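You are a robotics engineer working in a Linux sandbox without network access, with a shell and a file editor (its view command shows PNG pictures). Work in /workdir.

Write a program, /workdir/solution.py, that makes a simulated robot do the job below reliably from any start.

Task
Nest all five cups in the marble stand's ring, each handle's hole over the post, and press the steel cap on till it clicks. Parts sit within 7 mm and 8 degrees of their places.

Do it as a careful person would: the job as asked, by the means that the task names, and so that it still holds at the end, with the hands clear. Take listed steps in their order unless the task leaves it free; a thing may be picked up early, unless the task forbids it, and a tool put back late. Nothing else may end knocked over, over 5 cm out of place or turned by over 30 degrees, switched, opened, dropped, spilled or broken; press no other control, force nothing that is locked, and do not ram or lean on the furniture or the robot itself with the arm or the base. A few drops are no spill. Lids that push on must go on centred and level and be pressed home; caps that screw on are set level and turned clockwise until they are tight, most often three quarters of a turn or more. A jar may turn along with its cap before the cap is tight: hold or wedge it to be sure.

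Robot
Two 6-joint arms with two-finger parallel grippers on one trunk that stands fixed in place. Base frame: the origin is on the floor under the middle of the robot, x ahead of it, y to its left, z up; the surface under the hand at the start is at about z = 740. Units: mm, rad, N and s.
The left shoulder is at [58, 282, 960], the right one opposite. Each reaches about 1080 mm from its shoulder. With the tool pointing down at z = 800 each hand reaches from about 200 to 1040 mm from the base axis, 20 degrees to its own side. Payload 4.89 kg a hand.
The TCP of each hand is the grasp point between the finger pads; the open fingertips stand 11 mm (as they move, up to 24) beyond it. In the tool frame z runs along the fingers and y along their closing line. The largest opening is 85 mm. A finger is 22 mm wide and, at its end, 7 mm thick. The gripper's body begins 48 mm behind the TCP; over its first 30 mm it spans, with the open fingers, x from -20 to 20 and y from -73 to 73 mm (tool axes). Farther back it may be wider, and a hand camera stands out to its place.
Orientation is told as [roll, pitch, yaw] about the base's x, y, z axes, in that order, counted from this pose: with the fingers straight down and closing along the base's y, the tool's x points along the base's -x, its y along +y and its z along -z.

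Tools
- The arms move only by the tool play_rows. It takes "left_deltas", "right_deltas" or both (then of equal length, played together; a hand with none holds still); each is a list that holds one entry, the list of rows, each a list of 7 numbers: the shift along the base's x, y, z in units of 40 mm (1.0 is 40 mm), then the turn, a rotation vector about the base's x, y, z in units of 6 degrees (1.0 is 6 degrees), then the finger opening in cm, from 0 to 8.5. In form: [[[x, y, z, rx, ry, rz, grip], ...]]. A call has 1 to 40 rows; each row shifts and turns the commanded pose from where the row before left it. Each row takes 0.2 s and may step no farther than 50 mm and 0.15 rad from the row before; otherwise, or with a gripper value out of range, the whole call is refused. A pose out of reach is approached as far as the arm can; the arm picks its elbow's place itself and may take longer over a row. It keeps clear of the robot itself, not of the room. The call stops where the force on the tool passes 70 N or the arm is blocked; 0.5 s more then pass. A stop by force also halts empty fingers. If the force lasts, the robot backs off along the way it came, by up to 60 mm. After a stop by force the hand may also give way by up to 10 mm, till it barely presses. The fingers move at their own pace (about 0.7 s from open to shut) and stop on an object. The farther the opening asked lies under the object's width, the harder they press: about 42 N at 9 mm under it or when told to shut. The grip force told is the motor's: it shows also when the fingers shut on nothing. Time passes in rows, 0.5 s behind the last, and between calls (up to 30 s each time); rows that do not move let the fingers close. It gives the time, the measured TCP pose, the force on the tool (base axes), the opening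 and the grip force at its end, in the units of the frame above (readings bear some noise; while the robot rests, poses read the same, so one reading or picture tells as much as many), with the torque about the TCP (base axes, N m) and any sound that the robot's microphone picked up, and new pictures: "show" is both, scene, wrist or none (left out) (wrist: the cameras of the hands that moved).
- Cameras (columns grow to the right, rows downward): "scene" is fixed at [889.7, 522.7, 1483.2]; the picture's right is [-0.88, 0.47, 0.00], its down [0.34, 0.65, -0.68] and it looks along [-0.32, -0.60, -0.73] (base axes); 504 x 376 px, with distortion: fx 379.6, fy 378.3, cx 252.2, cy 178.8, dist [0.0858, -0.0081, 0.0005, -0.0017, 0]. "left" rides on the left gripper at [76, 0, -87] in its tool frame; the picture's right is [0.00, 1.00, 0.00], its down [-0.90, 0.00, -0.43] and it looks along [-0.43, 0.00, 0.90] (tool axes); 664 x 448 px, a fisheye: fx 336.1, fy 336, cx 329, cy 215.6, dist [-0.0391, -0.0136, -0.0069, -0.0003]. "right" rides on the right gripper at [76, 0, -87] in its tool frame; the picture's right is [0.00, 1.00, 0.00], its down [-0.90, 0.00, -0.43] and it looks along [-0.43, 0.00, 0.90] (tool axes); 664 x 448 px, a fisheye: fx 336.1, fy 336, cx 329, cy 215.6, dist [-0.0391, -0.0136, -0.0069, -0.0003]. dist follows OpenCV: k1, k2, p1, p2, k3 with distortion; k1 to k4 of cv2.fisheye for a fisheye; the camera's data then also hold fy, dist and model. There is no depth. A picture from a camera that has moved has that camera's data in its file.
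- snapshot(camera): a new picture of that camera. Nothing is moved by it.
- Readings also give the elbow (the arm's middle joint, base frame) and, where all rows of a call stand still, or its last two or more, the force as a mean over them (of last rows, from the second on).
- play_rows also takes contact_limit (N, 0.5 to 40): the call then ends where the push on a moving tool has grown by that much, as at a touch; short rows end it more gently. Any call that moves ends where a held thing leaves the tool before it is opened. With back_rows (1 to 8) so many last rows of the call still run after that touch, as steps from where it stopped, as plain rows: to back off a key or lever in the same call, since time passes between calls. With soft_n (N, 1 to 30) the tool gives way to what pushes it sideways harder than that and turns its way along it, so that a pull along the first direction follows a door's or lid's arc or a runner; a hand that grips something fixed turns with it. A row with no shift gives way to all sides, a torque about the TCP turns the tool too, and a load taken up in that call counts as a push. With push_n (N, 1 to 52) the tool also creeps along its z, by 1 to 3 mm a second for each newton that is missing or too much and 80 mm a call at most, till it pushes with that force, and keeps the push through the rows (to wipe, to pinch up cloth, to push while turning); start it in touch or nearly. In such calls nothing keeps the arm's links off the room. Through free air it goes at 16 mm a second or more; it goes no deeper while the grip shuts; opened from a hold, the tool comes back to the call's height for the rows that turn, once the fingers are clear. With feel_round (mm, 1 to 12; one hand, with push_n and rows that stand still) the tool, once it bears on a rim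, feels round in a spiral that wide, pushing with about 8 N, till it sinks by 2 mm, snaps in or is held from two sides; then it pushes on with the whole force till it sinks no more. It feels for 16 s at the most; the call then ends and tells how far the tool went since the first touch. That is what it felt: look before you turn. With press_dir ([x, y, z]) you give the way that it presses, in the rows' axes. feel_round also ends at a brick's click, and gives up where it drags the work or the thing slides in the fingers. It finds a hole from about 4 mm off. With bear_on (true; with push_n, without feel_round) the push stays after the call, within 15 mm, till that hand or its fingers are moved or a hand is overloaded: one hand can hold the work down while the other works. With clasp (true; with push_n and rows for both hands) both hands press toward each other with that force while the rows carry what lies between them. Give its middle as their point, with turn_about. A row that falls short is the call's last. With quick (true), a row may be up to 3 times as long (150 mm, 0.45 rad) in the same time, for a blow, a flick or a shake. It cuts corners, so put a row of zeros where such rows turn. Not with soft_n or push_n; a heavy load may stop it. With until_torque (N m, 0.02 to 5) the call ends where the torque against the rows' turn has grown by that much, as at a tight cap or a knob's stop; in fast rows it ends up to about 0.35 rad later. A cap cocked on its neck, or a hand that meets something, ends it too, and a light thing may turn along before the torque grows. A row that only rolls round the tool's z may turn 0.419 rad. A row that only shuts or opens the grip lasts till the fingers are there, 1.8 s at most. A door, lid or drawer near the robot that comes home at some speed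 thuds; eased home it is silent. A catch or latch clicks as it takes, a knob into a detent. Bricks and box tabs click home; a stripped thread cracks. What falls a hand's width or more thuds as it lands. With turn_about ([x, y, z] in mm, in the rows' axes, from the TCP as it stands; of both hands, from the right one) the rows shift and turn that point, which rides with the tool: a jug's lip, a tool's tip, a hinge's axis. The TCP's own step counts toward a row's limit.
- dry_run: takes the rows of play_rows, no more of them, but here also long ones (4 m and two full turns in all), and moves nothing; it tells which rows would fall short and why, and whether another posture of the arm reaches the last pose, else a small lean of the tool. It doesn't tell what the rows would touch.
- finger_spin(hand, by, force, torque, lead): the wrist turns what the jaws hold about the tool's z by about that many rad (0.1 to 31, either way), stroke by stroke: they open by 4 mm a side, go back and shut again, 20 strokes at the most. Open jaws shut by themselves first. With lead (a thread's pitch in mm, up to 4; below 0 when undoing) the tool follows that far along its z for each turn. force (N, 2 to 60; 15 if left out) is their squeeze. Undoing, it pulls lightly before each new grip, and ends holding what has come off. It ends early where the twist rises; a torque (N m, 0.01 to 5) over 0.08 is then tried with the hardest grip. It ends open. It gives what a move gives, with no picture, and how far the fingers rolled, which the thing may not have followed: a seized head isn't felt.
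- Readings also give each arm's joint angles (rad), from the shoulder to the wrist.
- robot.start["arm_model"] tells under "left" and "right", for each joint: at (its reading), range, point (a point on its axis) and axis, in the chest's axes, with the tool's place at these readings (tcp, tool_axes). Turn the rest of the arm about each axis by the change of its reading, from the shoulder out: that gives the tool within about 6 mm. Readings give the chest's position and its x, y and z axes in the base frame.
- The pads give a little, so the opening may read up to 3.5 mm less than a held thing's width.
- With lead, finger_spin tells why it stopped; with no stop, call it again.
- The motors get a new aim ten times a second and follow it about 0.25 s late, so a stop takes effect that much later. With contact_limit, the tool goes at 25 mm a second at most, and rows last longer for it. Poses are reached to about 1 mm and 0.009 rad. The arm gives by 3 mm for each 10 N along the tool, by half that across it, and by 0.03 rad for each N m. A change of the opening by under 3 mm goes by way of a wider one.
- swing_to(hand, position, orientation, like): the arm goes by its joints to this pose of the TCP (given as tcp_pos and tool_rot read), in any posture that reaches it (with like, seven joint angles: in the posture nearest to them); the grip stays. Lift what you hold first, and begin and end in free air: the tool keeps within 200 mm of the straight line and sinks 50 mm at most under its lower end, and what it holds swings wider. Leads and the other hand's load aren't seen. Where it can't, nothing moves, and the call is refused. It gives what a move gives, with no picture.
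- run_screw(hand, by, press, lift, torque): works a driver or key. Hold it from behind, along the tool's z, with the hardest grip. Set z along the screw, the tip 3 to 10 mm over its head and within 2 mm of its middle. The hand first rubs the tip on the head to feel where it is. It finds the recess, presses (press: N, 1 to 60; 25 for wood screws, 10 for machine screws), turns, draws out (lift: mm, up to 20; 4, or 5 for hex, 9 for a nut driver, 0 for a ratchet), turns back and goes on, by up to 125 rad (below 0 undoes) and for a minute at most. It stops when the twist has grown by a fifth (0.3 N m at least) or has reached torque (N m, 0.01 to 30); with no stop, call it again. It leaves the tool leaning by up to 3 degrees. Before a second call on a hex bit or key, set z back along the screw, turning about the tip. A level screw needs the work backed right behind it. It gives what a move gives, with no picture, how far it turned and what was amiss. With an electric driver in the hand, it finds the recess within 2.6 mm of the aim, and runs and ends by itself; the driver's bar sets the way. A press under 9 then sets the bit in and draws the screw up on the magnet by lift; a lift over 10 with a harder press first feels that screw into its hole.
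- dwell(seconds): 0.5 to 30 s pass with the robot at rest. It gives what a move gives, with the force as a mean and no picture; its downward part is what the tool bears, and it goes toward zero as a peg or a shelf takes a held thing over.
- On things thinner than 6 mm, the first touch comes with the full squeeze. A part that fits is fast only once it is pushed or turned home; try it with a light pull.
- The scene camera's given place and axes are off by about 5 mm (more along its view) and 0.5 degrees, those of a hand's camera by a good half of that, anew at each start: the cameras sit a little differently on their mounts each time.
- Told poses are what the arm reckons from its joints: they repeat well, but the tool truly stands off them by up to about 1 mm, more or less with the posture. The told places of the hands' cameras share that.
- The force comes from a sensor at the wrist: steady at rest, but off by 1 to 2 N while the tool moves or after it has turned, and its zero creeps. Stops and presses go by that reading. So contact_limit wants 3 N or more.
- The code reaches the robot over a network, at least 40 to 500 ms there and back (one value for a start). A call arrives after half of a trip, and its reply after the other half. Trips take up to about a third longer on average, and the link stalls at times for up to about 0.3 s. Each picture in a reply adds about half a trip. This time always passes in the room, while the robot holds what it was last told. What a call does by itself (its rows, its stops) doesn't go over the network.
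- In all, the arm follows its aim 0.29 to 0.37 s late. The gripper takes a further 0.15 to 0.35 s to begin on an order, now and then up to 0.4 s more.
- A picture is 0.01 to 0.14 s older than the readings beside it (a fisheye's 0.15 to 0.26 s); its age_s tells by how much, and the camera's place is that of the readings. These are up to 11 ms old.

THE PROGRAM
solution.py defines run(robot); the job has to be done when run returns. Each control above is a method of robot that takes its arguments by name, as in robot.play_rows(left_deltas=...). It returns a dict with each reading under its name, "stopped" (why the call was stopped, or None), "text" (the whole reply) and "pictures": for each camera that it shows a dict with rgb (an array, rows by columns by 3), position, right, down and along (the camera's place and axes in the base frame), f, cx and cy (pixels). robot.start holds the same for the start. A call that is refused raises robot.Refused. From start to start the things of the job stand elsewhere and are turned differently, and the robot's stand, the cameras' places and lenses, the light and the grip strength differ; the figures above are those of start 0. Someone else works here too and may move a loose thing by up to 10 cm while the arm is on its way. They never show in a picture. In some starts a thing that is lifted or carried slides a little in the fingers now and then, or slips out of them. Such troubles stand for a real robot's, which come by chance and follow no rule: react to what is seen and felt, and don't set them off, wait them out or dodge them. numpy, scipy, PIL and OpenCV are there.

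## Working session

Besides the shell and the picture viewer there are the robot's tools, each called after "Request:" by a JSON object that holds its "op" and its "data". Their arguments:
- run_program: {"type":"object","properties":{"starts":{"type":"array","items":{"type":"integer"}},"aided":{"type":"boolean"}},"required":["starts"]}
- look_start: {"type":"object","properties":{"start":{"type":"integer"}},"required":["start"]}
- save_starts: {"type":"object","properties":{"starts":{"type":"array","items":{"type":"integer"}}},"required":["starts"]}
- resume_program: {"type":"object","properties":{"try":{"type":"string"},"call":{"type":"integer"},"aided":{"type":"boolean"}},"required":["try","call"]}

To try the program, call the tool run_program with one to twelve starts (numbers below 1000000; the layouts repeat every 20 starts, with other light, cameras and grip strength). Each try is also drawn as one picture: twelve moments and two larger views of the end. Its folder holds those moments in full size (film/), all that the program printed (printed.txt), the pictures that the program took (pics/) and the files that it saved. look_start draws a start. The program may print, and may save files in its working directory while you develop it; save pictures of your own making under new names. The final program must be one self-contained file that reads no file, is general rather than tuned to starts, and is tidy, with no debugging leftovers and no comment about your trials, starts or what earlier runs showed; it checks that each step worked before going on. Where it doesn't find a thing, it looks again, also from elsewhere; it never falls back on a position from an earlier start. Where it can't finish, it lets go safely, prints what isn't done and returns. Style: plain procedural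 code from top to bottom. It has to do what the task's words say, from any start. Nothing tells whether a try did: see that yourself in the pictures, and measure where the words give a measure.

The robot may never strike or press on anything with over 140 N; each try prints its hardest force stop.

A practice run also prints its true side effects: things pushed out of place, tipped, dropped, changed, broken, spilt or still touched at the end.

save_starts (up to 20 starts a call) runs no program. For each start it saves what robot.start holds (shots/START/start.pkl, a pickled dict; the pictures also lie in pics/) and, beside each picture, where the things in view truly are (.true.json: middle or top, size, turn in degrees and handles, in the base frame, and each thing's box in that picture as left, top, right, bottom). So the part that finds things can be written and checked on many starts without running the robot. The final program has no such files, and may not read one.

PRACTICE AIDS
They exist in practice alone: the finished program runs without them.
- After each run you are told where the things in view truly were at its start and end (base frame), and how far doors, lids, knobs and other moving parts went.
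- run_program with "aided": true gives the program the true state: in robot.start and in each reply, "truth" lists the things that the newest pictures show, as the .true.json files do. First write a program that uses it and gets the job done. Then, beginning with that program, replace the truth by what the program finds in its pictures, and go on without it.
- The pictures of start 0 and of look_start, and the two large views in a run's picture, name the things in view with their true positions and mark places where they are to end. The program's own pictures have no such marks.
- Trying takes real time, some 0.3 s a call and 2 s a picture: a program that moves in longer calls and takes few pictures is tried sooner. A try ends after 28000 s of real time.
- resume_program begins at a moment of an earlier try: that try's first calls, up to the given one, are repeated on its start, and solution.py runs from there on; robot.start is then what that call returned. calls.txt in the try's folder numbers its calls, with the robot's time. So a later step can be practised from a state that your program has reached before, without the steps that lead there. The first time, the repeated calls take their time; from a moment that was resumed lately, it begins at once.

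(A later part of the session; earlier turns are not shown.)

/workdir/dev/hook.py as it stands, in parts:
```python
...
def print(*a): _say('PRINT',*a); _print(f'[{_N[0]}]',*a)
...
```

```bash
cd /workdir && sed -n 831,1234p solution.py
```

```text
    """The easiest way to take a part to the stand, if need be by laying it down in handier ways first."""
    T, heights, holds = now.place[name], height_map(name), []
    floor = carry(T, SHAPES[name]["edges"][:, 0])[:, 2].min() - 0.5
    alike = T @ (pose(turn=np.arctan2(T[2, 1], T[2, 0]) * Z) @ spins(24) if name == "cap" else spins(1))
    for hand in SIDE:
        for hold in grasp_families(name):
            hold.hand, hold.points = hand, hand_points(hold.opening, hold.size)
            taking = effort(hand, alike[:, None] @ hold.poses, hold.points, heights, floor) + hold.cost
            hold.taking, hold.at = taking.min(0), alike[taking.argmin(0)]
            hold.onward, hold.targets = np.full(len(hold.poses), np.inf), hold.poses.copy()
            if hold.seats.any():
                hold.onward[hold.seats], hold.targets[hold.seats] = seating_effort(name, hand, hold.poses[hold.seats], hold.points)
            holds.append(hold)
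    easiest = lambda hold: (hold.taking + hold.onward).min()
    ways = lies(name)
    for lying in (ways[:1], [way for way in ways if 1 < tilt(way) < 2], [resting(name, pose(-middle(name, T)) @ T)]):
        if min(map(easiest, holds)) < RELAY:
            break
        spots, cost = free_places(name, lying)
        there = lambda hold, floor: effort(hold.hand, spots[:, None] @ hold.poses, hold.points, heights, floor)
        cost += RELAY + np.min([(there(hold, TABLE + 2) + hold.cost + hold.onward).min(1) for hold in holds], 0)
        for hold in holds:
            total = there(hold, TABLE - 2) + cost[:, None]
            better = total.min(0) < hold.onward
            hold.onward[better], hold.targets[better], hold.seats[better] = total.min(0)[better], spots[total.argmin(0)][better], False
    hold = min(holds, key=easiest)
    if easiest(hold) == np.inf:
        raise Setback("there is no way to take it")
    k = np.argmin(hold.taking + hold.onward)
    return SimpleNamespace(hand=hold.hand, size=hold.size, opening=hold.opening, grasp=hold.poses[k], at=hold.at[k],
                           target=hold.targets[k], seats=hold.seats[k], cost=easiest(hold))


# ---------------------------------------------------------------- locating the parts

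SURE = {"stand": 0.4, "cap": 0.55, **{name: 0.47 for name in CUPS}}  # the score that a part needs from close by


def survey(side, level):
    """Views of the whole work area from both hands. The first ones also calibrate the cameras."""
    views = []
    for hand in (now.hand, *(other for other in SIDE if other != now.hand)):
        shots = []
        for x in (405, 550, 695, 840):
            travel(hand, pose((x, side * SIDE[hand], level)) @ HAND_DOWN, FULL_OPEN)
            shots.append(shoot(hand))
        if hand not in now.mount:
            pictures = [shot[0] for shot in shots]
            now.mount[hand], now.grey[hand] = calibrate(pictures), grey_of(pictures)
        views += [develop(hand, *shot) for shot in shots]
    return views


def sightings(name, views):
    """The likeliest poses of a part in a survey, the best first."""
    found = search(name, views, (NEAR_EDGE, 1060, -HALF_WIDTH, HALF_WIDTH), around(name))
    kept = []
    for score, T in found:
        if score > 0.6 * found[0][0] and all(norm(middle(name, T) - middle(name, other)) > 30 for other in kept):
            kept.append(T)
    return kept[:3]


def map_table(views):
    """Maps of where other things stand, as the views disagree there, and of the edges in the table's pattern."""
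    grid = np.dstack([*(np.indices(MAP_SIZE) + 0.5) * CELL + CORNER[:, None, None], np.full(MAP_SIZE, TABLE + 2)])
    details, weights = [], []
    for view in views:
        shown, q = view["open"].copy(), carry(inv(view["eye"]), grid)
        for name in now.place:
            cv2.fillConvexPoly(shown, outline(name, view), 0)
        pixels, far = project(view["lens"], q), norm(q, axis=2)
        weight = sample(cv2.erode(shown, np.ones((13, 13))), pixels) * (far < 600) * (300 / far) ** 4
        tone = sample(blur(view["tones"], 1.5), pixels)
        details.append(tone - blur(tone * weight[..., None], 6) / (blur(weight, 6)[..., None] + 1e-6))
        weights.append(weight)
    details, weights = np.array(details), np.array(weights)
    total = weights.sum(0) + 1e-6
    mean = (details * weights[..., None]).sum(0) / total[..., None]
    spread = (((details - mean) ** 2).sum(3) * weights).sum(0) / (total - (weights ** 2).sum(0) / total + 1e-3)
    clutter = np.where(abs(grid[..., 1]) > HALF_WIDTH + 20, TABLE + 220, (blur(spread, 2) > 0.17 ** 2) * (TABLE + 95))
    return clutter, np.sqrt(blur(((details ** 2).sum(3) * weights).sum(0) / total, 5))


def around(name):
    """The cups that may hide some of the named part, with their poses."""
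    handle, cups = [(x, 8, -1) for x in range(48, 90, 8)], {"stand": (), "cap": now.place}.get(name, now.seated)
    return [(dict(SHAPES[cup], discs=SHAPES[cup]["discs"] + handle), now.place[cup]) for cup in CUPS if cup in cups]


def inspect(name, place):
    """Close views of a place from different sides."""
    far = {"stand": 130, "cap": 75}.get(name, 105)
    leans = shifts([0], [0], [0], (-0.25, 0, 0.25), (-0.3, 0, 0.3))
    stations = (pose(place) @ spins(18)[:, None, None] @ leans[:, None] @ HAND_DOWN @ shifts([15], [0], (-far, -far - 45))).reshape(-1, 4, 4)
    stations[:, 0, 3] -= np.maximum(0, carry(stations, hand_points(FULL_OPEN))[..., 0].max(1) - now.wall - 20)
    heights, views, swept = height_map(), [], carry(stations, hand_points(FULL_OPEN))
    stations[:, 2, 3] += np.maximum(0, heights[cells(swept)] + 10 - swept[..., 2]).max(1)
    cost = {hand: effort(hand, stations, hand_points(FULL_OPEN), heights) + norm(stations[:, :3, 3] - place, axis=1) / 30
            for hand in SIDE}
    sides = unit(carry(stations, now.mount[now.hand][None, :3, 3])[:, 0] - place)
    for _ in range(3 if name == "cap" else 2):
        total = {hand: cost[hand] + 0.4 * abs(arm(hand, stations)[1] - arm(hand, tool_pose(hand))[1]) for hand in SIDE}
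        hand = min(SIDE, key=lambda hand: total[hand].min() + (hand != now.hand))
        k = np.argmin(total[hand])
        if cost[hand][k] == np.inf:
            break
        with suppress(Setback):
            travel(hand, stations[k], FULL_OPEN)
            views.append(look(hand))
        for hand in SIDE:
            cost[hand] += 4 * np.exp(-((sides - sides[k]) ** 2).sum(1) / 0.3)
    return views


def match_near(name, guess, views):
    """The best match of a part at the guess or its seat or else round the guess, lying in any way."""
    centre, others = middle(name, guess), around(name)
    away = lambda part, T: norm((middle(part, T) - centre)[:2])
    worth = lambda match: match[0] * (1 - 0.25 * ramp(away(name, match[1]), 30, 120))
    box = np.add(centre[[0, 0, 1, 1]], (-140, 140, -140, 140))
    found = [judge(name, guess, views, others)]
    if name != "stand" and away(name, seat(name)) < 140:
        score, T = judge(name, seat(name), views, others)
        if apart(name, T, seat(name)) < 6:  # chance matches are rarer at a pose that was foretold
            found.append((score * (1.6 if name == "cap" else 1.15), T))
        if name in CUPS:  # it may have dropped in with its handle beside the post
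            turned = seat(name) @ spins(90)[3:-2]
            found += [judge(name, T, views, others) for T in best_few(name, turned, rate(SHAPES[name], turned, views, 2, name), 3, 12)]
    if max(map(worth, found)) < SURE[name] + 0.12:
        found += search(name, views, box, others)
    if max(map(worth, found)) < SURE[name] and name in CUPS and any(away(*part) < 170 for part in now.place.items() if part[0] != name):
        found += search(name, views, box + (30, -30, 30, -30), others, tumbled=True)
    return max(found, key=worth)


def examine(name, guess):
    """The score and pose of a part near the guess, with close views that are aimed at it."""
    for _ in range(3):
        views = inspect(name, middle(name, guess))
        score, T = match_near(name, guess, views) if views else (0, guess)
        if score < 0.7 * SURE[name] or norm(middle(name, T) - middle(name, guess)) < 35:
            return score, T, views
        guess = T
    return 0, guess, []


def locate(name):
    """Measure a part's pose from close by, where it was last or else wherever a new survey finds it."""
    last = [now.place[name]] if name in now.place else []
    for sure, again in ((1, None), (0.95, (220, 1030)), (0.9, (360, 1000)), (0.85, (90, 980))):
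        score = 0
        for guess in (sightings(name, survey(*again)) if again else []) + last:
            if score < SURE[name] and (match := examine(name, guess))[0] > score:
                score, T, views = match
        if score > sure * SURE[name]:
            now.place[name] = T
            if again:
                now.clutter = np.minimum(now.clutter, map_table(now.overview)[0])
            return views
    raise LookupError(f"the {name} is nowhere to be seen")


def follow(name, views, others=()):
    """Refine a part's pose by the views; the last of them has to show it where it was."""
    shape, old, others = SHAPES[name], now.place[name], [*around(name), *others]
    slack = (3, 3, 1, 0.005, 0.005, 0.03) if name == "stand" else (2, 2, 2, 0.05, 0.05, 0.05)
    starts = [old]
    if name == "stand":
        near = old @ shifts(np.arange(-6, 7, 1.5), np.arange(-6, 7, 1.5), [0], [0], [0], np.arange(-0.06, 0.07, 0.02))
        starts += list(best_few(name, near, rate(shape, near, views[-1:], 1), 2, 3))
    found = [fit(shape, start, views[-1:], slack, others=others, pivot=shape["middle"]) for start in starts]
    score, T = max(found, key=lambda match: match[0])
    if score < (0.18 if name == "cap" else 0.3) or apart(name, T, old) > (12 if name == "stand" else 6):
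        return False
    now.place[name] = fit(shape, T if name == "stand" else old, views, slack, (2, 1.2, 0.8), others, shape["middle"], T)[1]
    if name == "stand":
        now.place.update({cup: now.place[name] @ at for cup, at in now.seated.items()})
    return True


def locate_stand():
    follow("stand", locate("stand"))


# ---------------------------------------------------------------- handling the parts

def back_off(hand, opening):
    now.load = None
    set_grip(hand, opening)
    move(hand, [tool_pose(hand) @ pose(-HOVER * Z)], 20)


def pick(name, way, views):
    """Take the part as planned and lift it."""
    hand, now.place[name] = way.hand, way.at
    travel(hand, way.at @ way.grasp @ pose(-HOVER * Z), way.opening)
    views = [*views, look(hand)]
    if not follow(name, views):
        raise Setback("it is no longer where it was")
    grasp = now.place[name] @ way.grasp
    touched = play(hand, [grasp], 5, contact_limit=5) and norm((tool_pose(hand) - grasp)[:3, 3]) > 2.5
    if touched or not follow(name, [*views, look(hand)]):
        back_off(hand, way.opening)
        raise Setback("the fingers met something" if touched else "it has moved")
    play(hand, [now.place[name] @ way.grasp], 5, contact_limit=5)
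    set_grip(hand, 0)
    if not max(1.5, way.size - 4) < width(hand) < way.size + 7:
        back_off(hand, way.opening)
        raise Setback("the fingers did not close on it")
    now.load = SimpleNamespace(name=name, pose=inv(tool_pose(hand)) @ now.place[name], width=width(hand), opening=way.opening)
    move(hand, [pose(LIFT * Z) @ tool_pose(hand)], 15)


def let_go():
    """Lower the held part till it touches, and leave it there."""
    hand, load = now.hand, now.load
    play(hand, [resting(load.name, tool_pose(hand) @ load.pose, TABLE - 8) @ inv(load.pose)], 3, contact_limit=4)
    now.place[load.name] = resting(load.name, tool_pose(hand) @ load.pose)
    back_off(hand, load.opening)


def set_down(target=None):
    """Lay the held part on the table: at the target, or else as it hangs at the handiest free place."""
    hand, load = now.hand, now.load
    if target is None:
        hanging = tool_pose(hand) @ load.pose
        move(hand, [pose(max(0, TABLE + 125 - hanging[2, 3]) * Z) @ tool_pose(hand)], 15)
        targets, cost = free_places(load.name, [lies(load.name)[0], resting(load.name, pose(-middle(load.name, hanging)) @ hanging)])
        cost += effort(hand, targets @ inv(load.pose), hand_points(load.opening, load.width), height_map(load.name), TABLE - 10)
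        target = targets[np.argmin(cost + 4 * tilt(targets))]
    travel(hand, pose(45 * Z) @ target @ inv(load.pose))
    let_go()


def check_hold(view, strict=True):
    """Measure how the held part lies in the fingers, as it may slide there; gives its pose."""
    load, tool = now.load, tool_pose(now.hand)
    shape, T = SHAPES[load.name], tool @ load.pose
    slack, pivot = ((2, 0.3, 2, 0.02, 0.1, 0.01), -6 * Z) if load.name == "cap" else ((3, 0.5, 3, 0.05, 0.1, 0.02), PINCH)
    slid = T @ pose(pivot) @ shifts(np.arange(-8, 9, 2), [0], np.arange(-12, 5, 2), [0], np.arange(-1, 0.5, 0.03)) @ pose(-pivot)
    guesses = [T, *best_few(load.name, slid, rate(shape, slid, [view], 1), 3, 5)]
    found = [fit(shape, guess, [view], slack, pivot=pivot) for guess in guesses]
    score, T = max(found, key=lambda match: match[0] + 0.05 * (match is found[0]))
    if score > (0.25 if load.name == "cap" else 0.35):
        load.pose = inv(tool) @ T
    elif strict:
        raise Setback("it does not lie in the fingers as it should")
    return tool @ load.pose


def bring_to_stand(name, target):
    """Carry the held part to the stand, to where the camera sees both, and measure them."""
    hand, load = now.hand, now.load
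    stops = np.array([pose(LIFT * Z + side * now.place["stand"][:3, 1]) @ target @ inv(load.pose)
                      for side in ((0,) if name == "cap" else (-125, 125))])
    cost = effort(hand, pose(-LIFT * Z) @ stops, hand_points(load.width), height_map(name, "stand", *now.seated))
    travel(hand, stops[np.argmin(np.minimum(cost, 99) + norm(stops[:, :3, 3] - tool_pose(hand)[:3, 3], axis=1) / 150)])
    view = look(hand)
    if not follow("stand", [view], [(SHAPES[name], check_hold(view))]):
        raise Setback("the stand is no longer where it was")


def nest(name, target):
    """Lower the held cup into the ring or the cup before it, with its hole over the post."""
    hand, load = now.hand, now.load
    bring_to_stand(name, target)
    swing = 0.5 * list(now.seated.values())[-1][1, 3] / HOLE_X if now.seated else 0  # toward the cup before it
    for nudge in ((0, 0), (0, 0), (1.2, 0), (-1.2, 0), (0, 1.2), (0, -1.2)):
        aim = seat(name) @ pose((HOLE_X + nudge[0], nudge[1], 0), -swing * Z) @ pose(-HOLE_X * X)
        tool_at = lambda height: pose(height * Z) @ aim @ inv(load.pose)
        post_top = POST_HEIGHT + 3 - (inv(now.place["stand"]) @ aim)[2, 3]
        if effort(hand, tool_at(0)[None], hand_points(load.width), 0 * now.clutter, spare=9) == np.inf or tilt(load.pose) < 2.5:
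            raise Setback("it has turned too far in the fingers")
        move(hand, [tool_at(LIFT)], 25)
        check_hold(look(hand))
        settle(hand, tool_at(LIFT))
        if not play(hand, [tool_at(post_top + 4)], 4, contact_limit=4):
            check_hold(look(hand), strict=False)
            settle(hand, tool_at(post_top + 4))
            play(hand, [tool_at(-2)], 2, contact_limit=4)
        sunk = tool_pose(hand)[2, 3] < tool_at(11)[2, 3]  # the fingers would now lift the lower handles along
        beside_post, beside_seat, above = misfit(name, check_hold(look(hand), strict=False))
        if sunk or beside_post < 3 and beside_seat < 6 and above < post_top - 6:
            now.place[name] = seat(name)
            return back_off(hand, 30)
        move(hand, [pose((LIFT - above) * Z) @ tool_pose(hand)], 10)
    raise Setback("it does not go in")


def put_cap_on(target):
    """Slide the held cap down the post as far as it goes with a light touch."""
    hand, load, spin = now.hand, now.load, inv(seat("cap")) @ target
    bring_to_stand("cap", target)
    tool_at = lambda height: pose(height * Z) @ seat("cap") @ spin @ inv(load.pose)
    post_top, now.clicked = POST_HEIGHT + CAP_HEIGHT - CAP_SEAT, False
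    settle(hand, tool_at(post_top + 8))
    check_hold(look(hand))
    settle(hand, tool_at(post_top + 4))
    play(hand, [tool_at(0)], 1.5, contact_limit=4)
    if tool_pose(hand)[2, 3] > tool_at(post_top - 4)[2, 3]:  # it stands on the post's rim
        play(hand, [tool_pose(hand)] * 4, push_n=10, feel_round=3, press_dir=[0, 0, -1])
    T = check_hold(look(hand), strict=False)
    if misfit("cap", T)[2] > post_top - 4 and not now.clicked:
        raise Setback("it does not go onto the post")
    now.place["cap"] = pose(T[:3, 3])
    back_off(hand, 45)


def press_cap():
    """Press the cap with the tips of the shut fingers. It is home if it has clicked and its top is felt at its seat."""
    tools = np.array([now.place["cap"] @ spin @ pose(turn=pitch * Y) @ HAND_DOWN @ pose((9 * np.sign(pitch), 0, -tip_reach(0)))
                      for spin in spins(12) for pitch in (0, -0.15, 0.15, -0.3, 0.3)])
    cost = {hand: effort(hand, tools, hand_points(0), height_map("cap")) + 0.2 * abs(arm(hand, tools)[1] - arm(hand, tool_pose(hand))[1])
            for hand in SIDE}
    hand = min(SIDE, key=lambda hand: cost[hand].min() + (hand != now.hand))
    tool = tools[np.argmin(cost[hand])]
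    travel(hand, pose(25 * Z) @ tool, 0)
    if play(hand, [pose(-12 * Z) @ tool], 3, contact_limit=4):
        for force in (15, 30, 50):
            if not now.clicked:
                play(hand, [tool_pose(hand)] * 6, push_n=force, press_dir=[0, 0, -1])
    felt = pose((tool_pose(hand) - tool)[2, 3] * Z) @ now.place["cap"]
    move(hand, [pose(40 * Z) @ tool], 15)
    now.clicked &= abs(misfit("cap", felt)[2]) < 5
    if not now.clicked:
        raise Setback("it has not clicked home")
    now.seated["cap"] = inv(now.place["stand"]) @ felt


def attend(name):
    """Look where a part is, and either count it as seated or take it a step toward its seat."""
    views = locate(name)
    if norm((now.place[name] - seat(name))[:3, 3]) < 30 and not follow("stand", views):
        locate_stand()
    beside_post, beside_seat, above = misfit(name, now.place[name])
    on_post = beside_post < 3.5 and beside_seat < 5.5
    if on_post and name in CUPS and -2.7 < above < 2.2:
        now.seated[name] = inv(now.place["stand"]) @ now.place[name]
    elif on_post and name == "cap" and above < 10:
        now.place["cap"] = pose(now.place["cap"][:3, 3])
        press_cap()
    else:
        way = plan(name)
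        pick(name, way, views)
        if beside_seat < 45:
            raise Setback("it did not sit right on the stand")
        if not way.seats:
            set_down(way.target)
        elif name in CUPS:
            nest(name, way.target)
        else:
            put_cap_on(way.target)
            press_cap()


def step_back():
    """After a setback, lay the held part aside; the stand and the last cup in it are then looked at anew."""
    set_down()
    locate_stand()
    if now.seated:
        now.seated.popitem()


def to_do():
    return [name for name in (*CUPS, "cap") if name not in now.seated]


def run(robot):
    vars(now).update(robot=robot, reply=robot.start, hand="right", grip=dict.fromkeys(SIDE, FULL_OPEN), load=None,
                     mount={}, grey={}, place={}, seated={}, clutter=np.zeros(MAP_SIZE), wall=900.0,
                     clicked=False, chance=np.random.default_rng(0))
    SHAPES["stand"] = stand_shape()
    try:
        travel("left", parking("left"))
        now.overview = survey(220, 1030)
        for name in SHAPES:
            for T in sightings(name, now.overview)[:1]:
                now.place[name] = T
                now.wall = max(now.wall, carry(T, SHAPES[name]["edges"][:, 0])[:, 0].max() + 50)
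        now.clutter, now.pattern = map_table(now.overview)
        locate_stand()
        for _ in range(70):
            if not to_do():
                break
            name, SHAPES["stand"] = to_do()[0], stand_shape(filled=bool(now.seated))
            try:
                if now.load:
                    step_back()
                else:
                    attend(name)
            except (Setback, robot.Refused) as trouble:
                print(f"{name}: {trouble}")
    except (Setback, LookupError, robot.Refused) as trouble:
        print(trouble)
    for release in (set_down, set_down, let_go):
        try:
            if now.load:
                release()
            travel(now.hand, parking(now.hand), FULL_OPEN)
            break
        except (Setback, robot.Refused) as trouble:
            print(trouble)
    print("Not done: " + ", ".join(to_do()) if to_do() else "The five cups are nested and the cap has clicked home.")
```

```bash
cd /workdir && ls runs | tail -30; ls runs/*250* 2>/dev/null | head -40; grep -nE "open\(|imwrite|imread|np\.save|np\.load|pickle|truth|debug|TODO" solution.py
```

```text
017_start91
017_start92
018_start204
018_start205
018_start207
018_start208
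018_start209
018_start213
018_start216
018_start219
019_start207
020_start207
021_start207
022_start220
022_start222
022_start223
022_start226
022_start234
022_start235
022_start237
022_start238
023_start241
023_start242
023_start245
023_start248
023_start250
023_start251
023_start252
023_start257
024_start250
runs/023_start250:
calls.txt
film
film.png
pics
printed.txt
solution.py

runs/024_start250:
calls.txt
film
film.png
pics
printed.txt
solution.py
```

View /workdir/runs/023_start250/film.png

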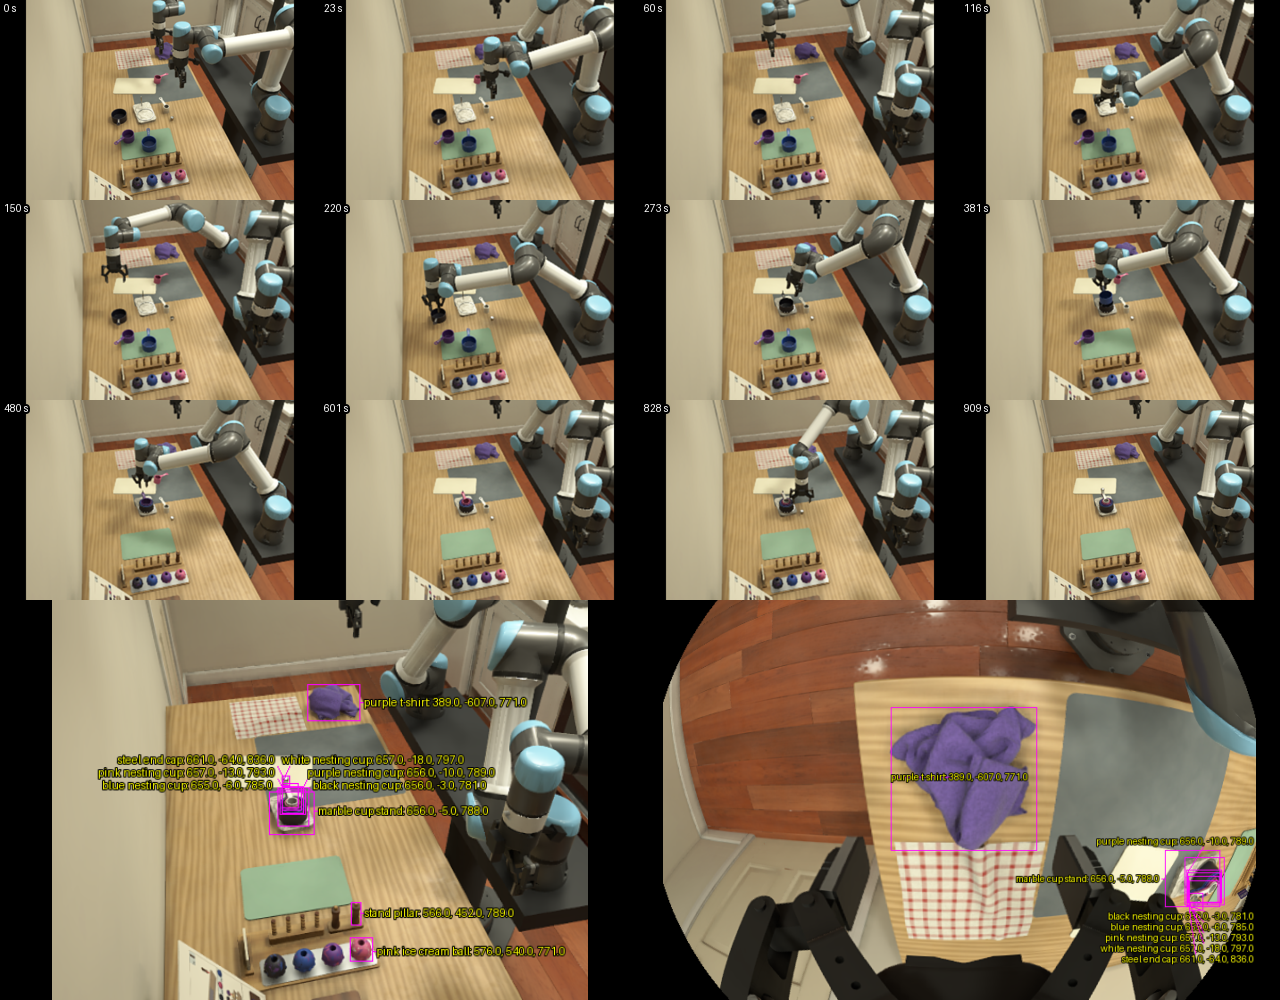

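```bash
cd /workdir && cat runs/023_start250/printed.txt; ls runs/023_start250/film; md5sum runs/023_start250/solution.py; wc -l runs/023_start250/calls.txt
```

```text
black: it slipped out of the fingers
blue: it slipped out of the fingers
cap: it slipped out of the fingers
cap: it slipped out of the fingers
The five cups are nested and the cap has clicked home.
00_0s.png
01_23s.png
02_60s.png
03_116s.png
04_150s.png
05_220s.png
06_273s.png
07_381s.png
08_480s.png
09_601s.png
10_828s.png
11_909s.png
cbf228541838a7e4697055eebfd35da4  runs/023_start250/solution.py
349 runs/023_start250/calls.txt
```

```bash
cd /workdir && sed -n 1,60p runs/023_start250/calls.txt | cut -c1-220; ls runs/023_start250/pics | head -50; python - <<'E'
from PIL import Image
fs=['02_60s','03_116s','04_150s']
ims=[Image.open(f'runs/023_start250/film/{f}.png') for f in fs]
print(ims[0].size)
W=Image.new('RGB',(3*540,600))
for i,im in enumerate(ims):
    W.paste(im.crop((140,100,320,300)).resize((540,600),Image.LANCZOS),(540*i,0))
W.save('/tmp/s250.png')
E
```

```text
1 1.2 s play_rows
2 6.2 s play_rows
3 7.4 s play_rows
4 12.1 s play_rows
5 13.3 s play_rows
6 17.9 s play_rows
7 18.9 s play_rows
8 20.2 s play_rows
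9 22.5 s play_rows
10 23.5 s play_rows
11 24.8 s play_rows
12 27.0 s play_rows
13 28.0 s play_rows
14 29.3 s play_rows
15 31.6 s play_rows
16 32.6 s play_rows
17 35.7 s play_rows
18 42.3 s play_rows
19 43.5 s play_rows
20 48.2 s play_rows
21 49.2 s play_rows
22 50.5 s play_rows
23 52.8 s play_rows
24 53.8 s play_rows
25 55.1 s play_rows
26 57.3 s play_rows
27 58.4 s play_rows
28 59.7 s play_rows
29 61.9 s play_rows
30 62.9 s play_rows
31 94.2 s play_rows
32 98.0 s play_rows
33 99.0 s play_rows
34 101.0 s play_rows
35 108.0 s play_rows
36 109.2 s play_rows
37 115.8 s play_rows
38 116.9 s play_rows
39 120.5 s play_rows
40 123.1 s play_rows
41 124.1 s play_rows
42 126.1 s play_rows
43 133.1 s play_rows
44 134.3 s play_rows
45 141.4 s play_rows
46 142.4 s play_rows
47 144.1 s play_rows
48 147.1 s play_rows
49 148.1 s play_rows
50 150.3 s play_rows
51 158.1 s play_rows
52 159.4 s play_rows
53 166.8 s play_rows
54 167.8 s play_rows
55 169.6 s play_rows
56 178.2 s play_rows
57 179.3 s play_rows
58 183.1 s play_rows
59 184.1 s play_rows
60 185.3 s play_rows
000_left.json
000_left.png
000_right.json
000_right.png
000_scene.json
000_scene.png
010_left.json
010_left.png
013_left.json
013_left.png
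017_left.json
017_left.png
021_left.json
021_left.png
029_right.json
029_right.png
032_right.json
032_right.png
036_right.json
036_right.png
040_right.json
040_right.png
044_right.json
044_right.png
052_left.json
052_left.png
056_left.json
056_left.png
063_right.json
063_right.png
066_right.json
066_right.png
073_left.json
073_left.png
078_left.json
078_left.png
080_left.json
080_left.png
089_left.json
089_left.png
093_left.json
093_left.png
097_left.json
097_left.png
099_left.json
099_left.png
106_left.json
106_left.png
109_left.json
109_left.png
(640, 400)
```

View /tmp/s250.png

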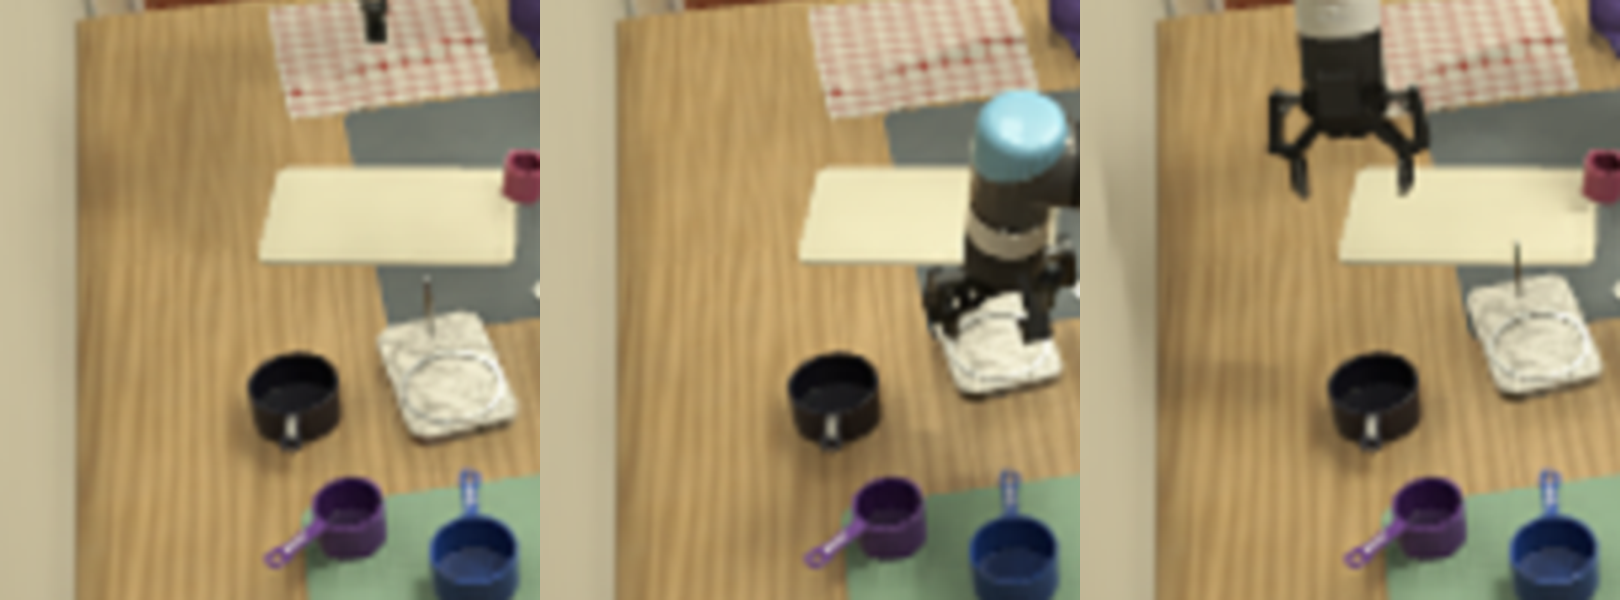

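Request:
{"op": "run_program", "data": {"starts": [301,306,312,319]}}

```text
start 301: the program ran to its end; ended at 644 s after 260 calls; force stops 0; side effects: none; picture: runs/025_start301/film.png
truly, at the start (base frame, mm): marble cup stand middle [841.0, 22.0, 788.0], turned 88.0 degrees; black nesting cup middle [845.0, -200.0, 767.0], turned 88.0 degrees; blue nesting cup middle [696.0, 236.0, 768.0], turned -101.0 degrees; purple nesting cup middle [845.0, 200.0, 768.0], turned -21.0 degrees; pink nesting cup middle [780.0, -337.0, 768.0], turned -38.0 degrees; white nesting cup middle [420.0, 231.0, 763.0], turned -107.0 degrees; steel end cap middle [554.0, 66.0, 752.0], turned 152.0 degrees; wafer roll middle [702.0, 402.0, 783.0], turned -90.0 degrees; wafer roll middle [738.0, 402.0, 783.0], turned -90.0 degrees; wafer roll middle [666.0, 402.0, 783.0], turned -90.0 degrees; wafer roll middle [774.0, 402.0, 783.0], turned -90.0 degrees; stand pillar middle [618.0, 402.0, 789.0], turned -90.0 degrees; blue ice cream ball middle [716.0, 490.0, 771.0], turned -90.0 degrees; stand pillar middle [566.0, 402.0, 789.0], turned -90.0 degrees; topping board middle [701.0, 450.0, 755.0], turned -90.0 degrees; black ice cream ball middle [786.0, 490.0, 771.0], turned 50.0 degrees
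truly, at the end (base frame, mm): marble cup stand middle [841.0, 22.0, 788.0], turned 88.0 degrees; black nesting cup middle [841.0, 21.0, 781.0], turned 88.0 degrees; blue nesting cup middle [841.0, 23.0, 785.0], turned 89.0 degrees; purple nesting cup middle [841.0, 26.0, 789.0], turned 88.0 degrees; pink nesting cup middle [841.0, 30.0, 793.0], turned 88.0 degrees; white nesting cup middle [841.0, 34.0, 797.0], turned 88.0 degrees; steel end cap middle [842.0, 80.0, 835.0], turned -80.0 degrees; purple t-shirt middle [389.0, -657.0, 771.0], its own corners (two of the hem, then the upper outer ends) [[333.0, -736.0, 742.0], [311.0, -562.0, 745.0], [380.0, -591.0, 741.0], [389.0, -679.0, 741.0]], the middle of its top edge [406.0, -583.0, 746.0], 19% lying open; pink ice cream ball middle [576.0, 490.0, 771.0], turned -20.0 degrees; stand pillar middle [566.0, 402.0, 789.0], turned -90.0 degrees
The five cups are nested and the cap has clicked home.

start 306: the program ran to its end; ended at 673 s after 257 calls; force stops 0; side effects: none; picture: runs/025_start306/film.png
truly, at the start (base frame, mm): marble cup stand middle [443.0, 38.0, 788.0], turned -71.0 degrees; black nesting cup middle [656.0, -232.0, 768.0], turned -174.0 degrees; blue nesting cup middle [584.0, 242.0, 768.0], turned -99.0 degrees; purple nesting cup middle [712.0, 224.0, 768.0], turned 62.0 degrees; pink nesting cup middle [724.0, -59.0, 763.0], turned 40.0 degrees; white nesting cup middle [401.0, 282.0, 749.0], turned 129.0 degrees; steel end cap middle [439.0, -302.0, 752.0], turned 90.0 degrees; cream drying mat middle [643.0, -241.0, 742.0], turned -94.0 degrees; green drying mat middle [592.0, 240.0, 742.0], turned -93.0 degrees; stand pillar middle [516.0, 402.0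, 789.0], turned -90.0 degrees; stand pillar middle [568.0, 402.0, 789.0], turned -90.0 degrees; wafer roll middle [616.0, 402.0, 783.0], turned -90.0 degrees; wafer roll middle [652.0, 402.0, 783.0], turned -90.0 degrees; wafer roll middle [688.0, 402.0, 783.0], turned -90.0 degrees; wafer roll middle [724.0, 402.0, 783.0], turned -90.0 degrees; topping board middle [651.0, 450.0, 755.0], turned -90.0 degrees
truly, at the end (base frame, mm): marble cup stand middle [443.0, 38.0, 788.0], turned -71.0 degrees; black nesting cup middle [442.0, 40.0, 781.0], turned -71.0 degrees; blue nesting cup middle [444.0, 38.0, 785.0], turned -70.0 degrees; purple nesting cup middle [443.0, 33.0, 789.0], turned -69.0 degrees; pink nesting cup middle [445.0, 30.0, 793.0], turned -70.0 degrees; white nesting cup middle [447.0, 26.0, 797.0], turned -70.0 degrees; steel end cap middle [463.0, -17.0, 835.0], turned 96.0 degrees; purple t-shirt middle [339.0, -657.0, 771.0], its own corners (two of the hem, then the upper outer ends) [[283.0, -736.0, 742.0], [261.0, -562.0, 745.0], [330.0, -591.0, 741.0], [339.0, -679.0, 741.0]], the middle of its top edge [356.0, -583.0, 746.0], 19% lying open; pink ice cream ball middle [526.0, 490.0, 771.0], turned -20.0 degrees; stand pillar middle [516.0, 402.0, 789.0], turned -90.0 degrees; purple ice cream ball middle [596.0, 490.0, 771.0], turned 120.0 degrees; checked dishcloth middle [601.0, -650.0, 742.0], its own corners [[464.0, -521.0, 741.0], [462.0, -781.0, 741.0], [739.0, -786.0, 741.0], [735.0, -514.0, 741.0]], 97% lying open; stand pillar middle [568.0, 402.0, 789.0], turned -90.0 degrees
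The five cups are nested and the cap has clicked home.

start 312: the program ran to its end; ended at 678 s after 275 calls; force stops 0; side effects: none; picture: runs/025_start312/film.png
truly, at the start (base frame, mm): marble cup stand middle [627.0, 56.0, 788.0], turned -71.0 degrees; black nesting cup middle [373.0, -82.0, 763.0], turned 149.0 degrees; blue nesting cup middle [580.0, 299.0, 768.0], turned -92.0 degrees; purple nesting cup middle [829.0, 144.0, 763.0], turned -175.0 degrees; pink nesting cup middle [593.0, -255.0, 770.0], turned 102.0 degrees; white nesting cup middle [448.0, 94.0, 763.0], turned -165.0 degrees; steel end cap middle [555.0, -128.0, 757.0], turned 145.0 degrees; green drying mat middle [588.0, 298.0, 742.0], turned -86.0 degrees; wafer roll middle [688.0, 452.0, 783.0], turned -90.0 degrees; wafer roll middle [652.0, 452.0, 783.0], turned -90.0 degrees; wafer roll middle [724.0, 452.0, 783.0], turned -90.0 degrees; wafer roll middle [616.0, 452.0, 783.0], turned -90.0 degrees; stand pillar middle [568.0, 452.0, 789.0], turned -90.0 degrees; stand pillar middle [516.0, 452.0, 789.0], turned -90.0 degrees; cream drying mat middle [636.0, -180.0, 742.0], turned -90.0 degrees; galaxy sign middle [797.0, 485.0, 772.0], turned -90.0 degrees
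truly, at the end (base frame, mm): marble cup stand middle [627.0, 57.0, 788.0], turned -71.0 degrees; black nesting cup middle [627.0, 59.0, 781.0], turned -73.0 degrees; blue nesting cup middle [626.0, 56.0, 785.0], turned -71.0 degrees; purple nesting cup middle [628.0, 53.0, 789.0], turned -70.0 degrees; pink nesting cup middle [631.0, 49.0, 793.0], turned -71.0 degrees; white nesting cup middle [631.0, 46.0, 797.0], turned -72.0 degrees; steel end cap middle [646.0, 2.0, 835.0], turned -109.0 degrees; purple t-shirt middle [339.0, -607.0, 771.0], its own corners (two of the hem, then the upper outer ends) [[283.0, -686.0, 742.0], [261.0, -512.0, 745.0], [330.0, -541.0, 741.0], [339.0, -629.0, 741.0]], the middle of its top edge [356.0, -533.0, 746.0], 19% lying open; pink ice cream ball middle [526.0, 540.0, 771.0], turned -20.0 degrees; stand pillar middle [516.0, 452.0, 789.0], turned -90.0 degrees; stand pillar middle [568.0, 452.0, 789.0], turned -90.0 degrees; purple ice cream ball middle [596.0, 540.0, 771.0], turned 120.0 degrees; checked dishcloth middle [601.0, -600.0, 742.0], its own corners [[464.0, -471.0, 741.0], [462.0, -731.0, 741.0], [739.0, -736.0, 741.0], [735.0, -464.0, 741.0]], 97% lying open
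black: the fingers met something
The five cups are nested and the cap has clicked home.

start 319: the program ran to its end; ended at 734 s after 314 calls; force stops 0; side effects: none; picture: runs/025_start319/film.png
truly, at the start (base frame, mm): marble cup stand middle [555.0, -10.0, 788.0], turned 177.0 degrees; black nesting cup middle [845.0, -213.0, 767.0], turned 112.0 degrees; blue nesting cup middle [810.0, -3.0, 763.0], turned 109.0 degrees; purple nesting cup middle [908.0, 157.0, 763.0], turned 38.0 degrees; pink nesting cup middle [487.0, -194.0, 762.0], turned -157.0 degrees; white nesting cup middle [564.0, 160.0, 768.0], turned -121.0 degrees; steel end cap middle [673.0, -255.0, 757.0], turned -46.0 degrees; green drying mat middle [693.0, 221.0, 742.0], turned -90.0 degrees; wafer roll middle [702.0, 402.0, 783.0], turned -90.0 degrees; wafer roll middle [666.0, 402.0, 783.0], turned -90.0 degrees; wafer roll middle [738.0, 402.0, 783.0], turned -90.0 degrees; stand pillar middle [618.0, 402.0, 789.0], turned -90.0 degrees; wafer roll middle [774.0, 402.0, 783.0], turned -90.0 degrees; stand pillar middle [566.0, 402.0, 789.0], turned -90.0 degrees; topping board middle [701.0, 450.0, 755.0], turned -90.0 degrees; galaxy sign middle [847.0, 435.0, 772.0], turned -90.0 degrees
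truly, at the end (base frame, mm): marble cup stand middle [555.0, -12.0, 788.0], turned 178.0 degrees; black nesting cup middle [557.0, -12.0, 781.0], turned 178.0 degrees; blue nesting cup middle [554.0, -13.0, 785.0], turned 177.0 degrees; purple nesting cup middle [551.0, -15.0, 789.0], turned 176.0 degrees; pink nesting cup middle [548.0, -15.0, 793.0], turned 175.0 degrees; white nesting cup middle [543.0, -13.0, 797.0], turned 175.0 degrees; steel end cap middle [497.0, -10.0, 835.0], turned -108.0 degrees; purple t-shirt middle [389.0, -657.0, 771.0], its own corners (two of the hem, then the upper outer ends) [[333.0, -736.0, 742.0], [311.0, -562.0, 745.0], [380.0, -591.0, 741.0], [389.0, -679.0, 741.0]], the middle of its top edge [406.0, -583.0, 746.0], 19% lying open; stand pillar middle [566.0, 402.0, 789.0], turned -90.0 degrees
black: it has moved
pink: it slipped out of the fingers
The five cups are nested and the cap has clicked home.
```

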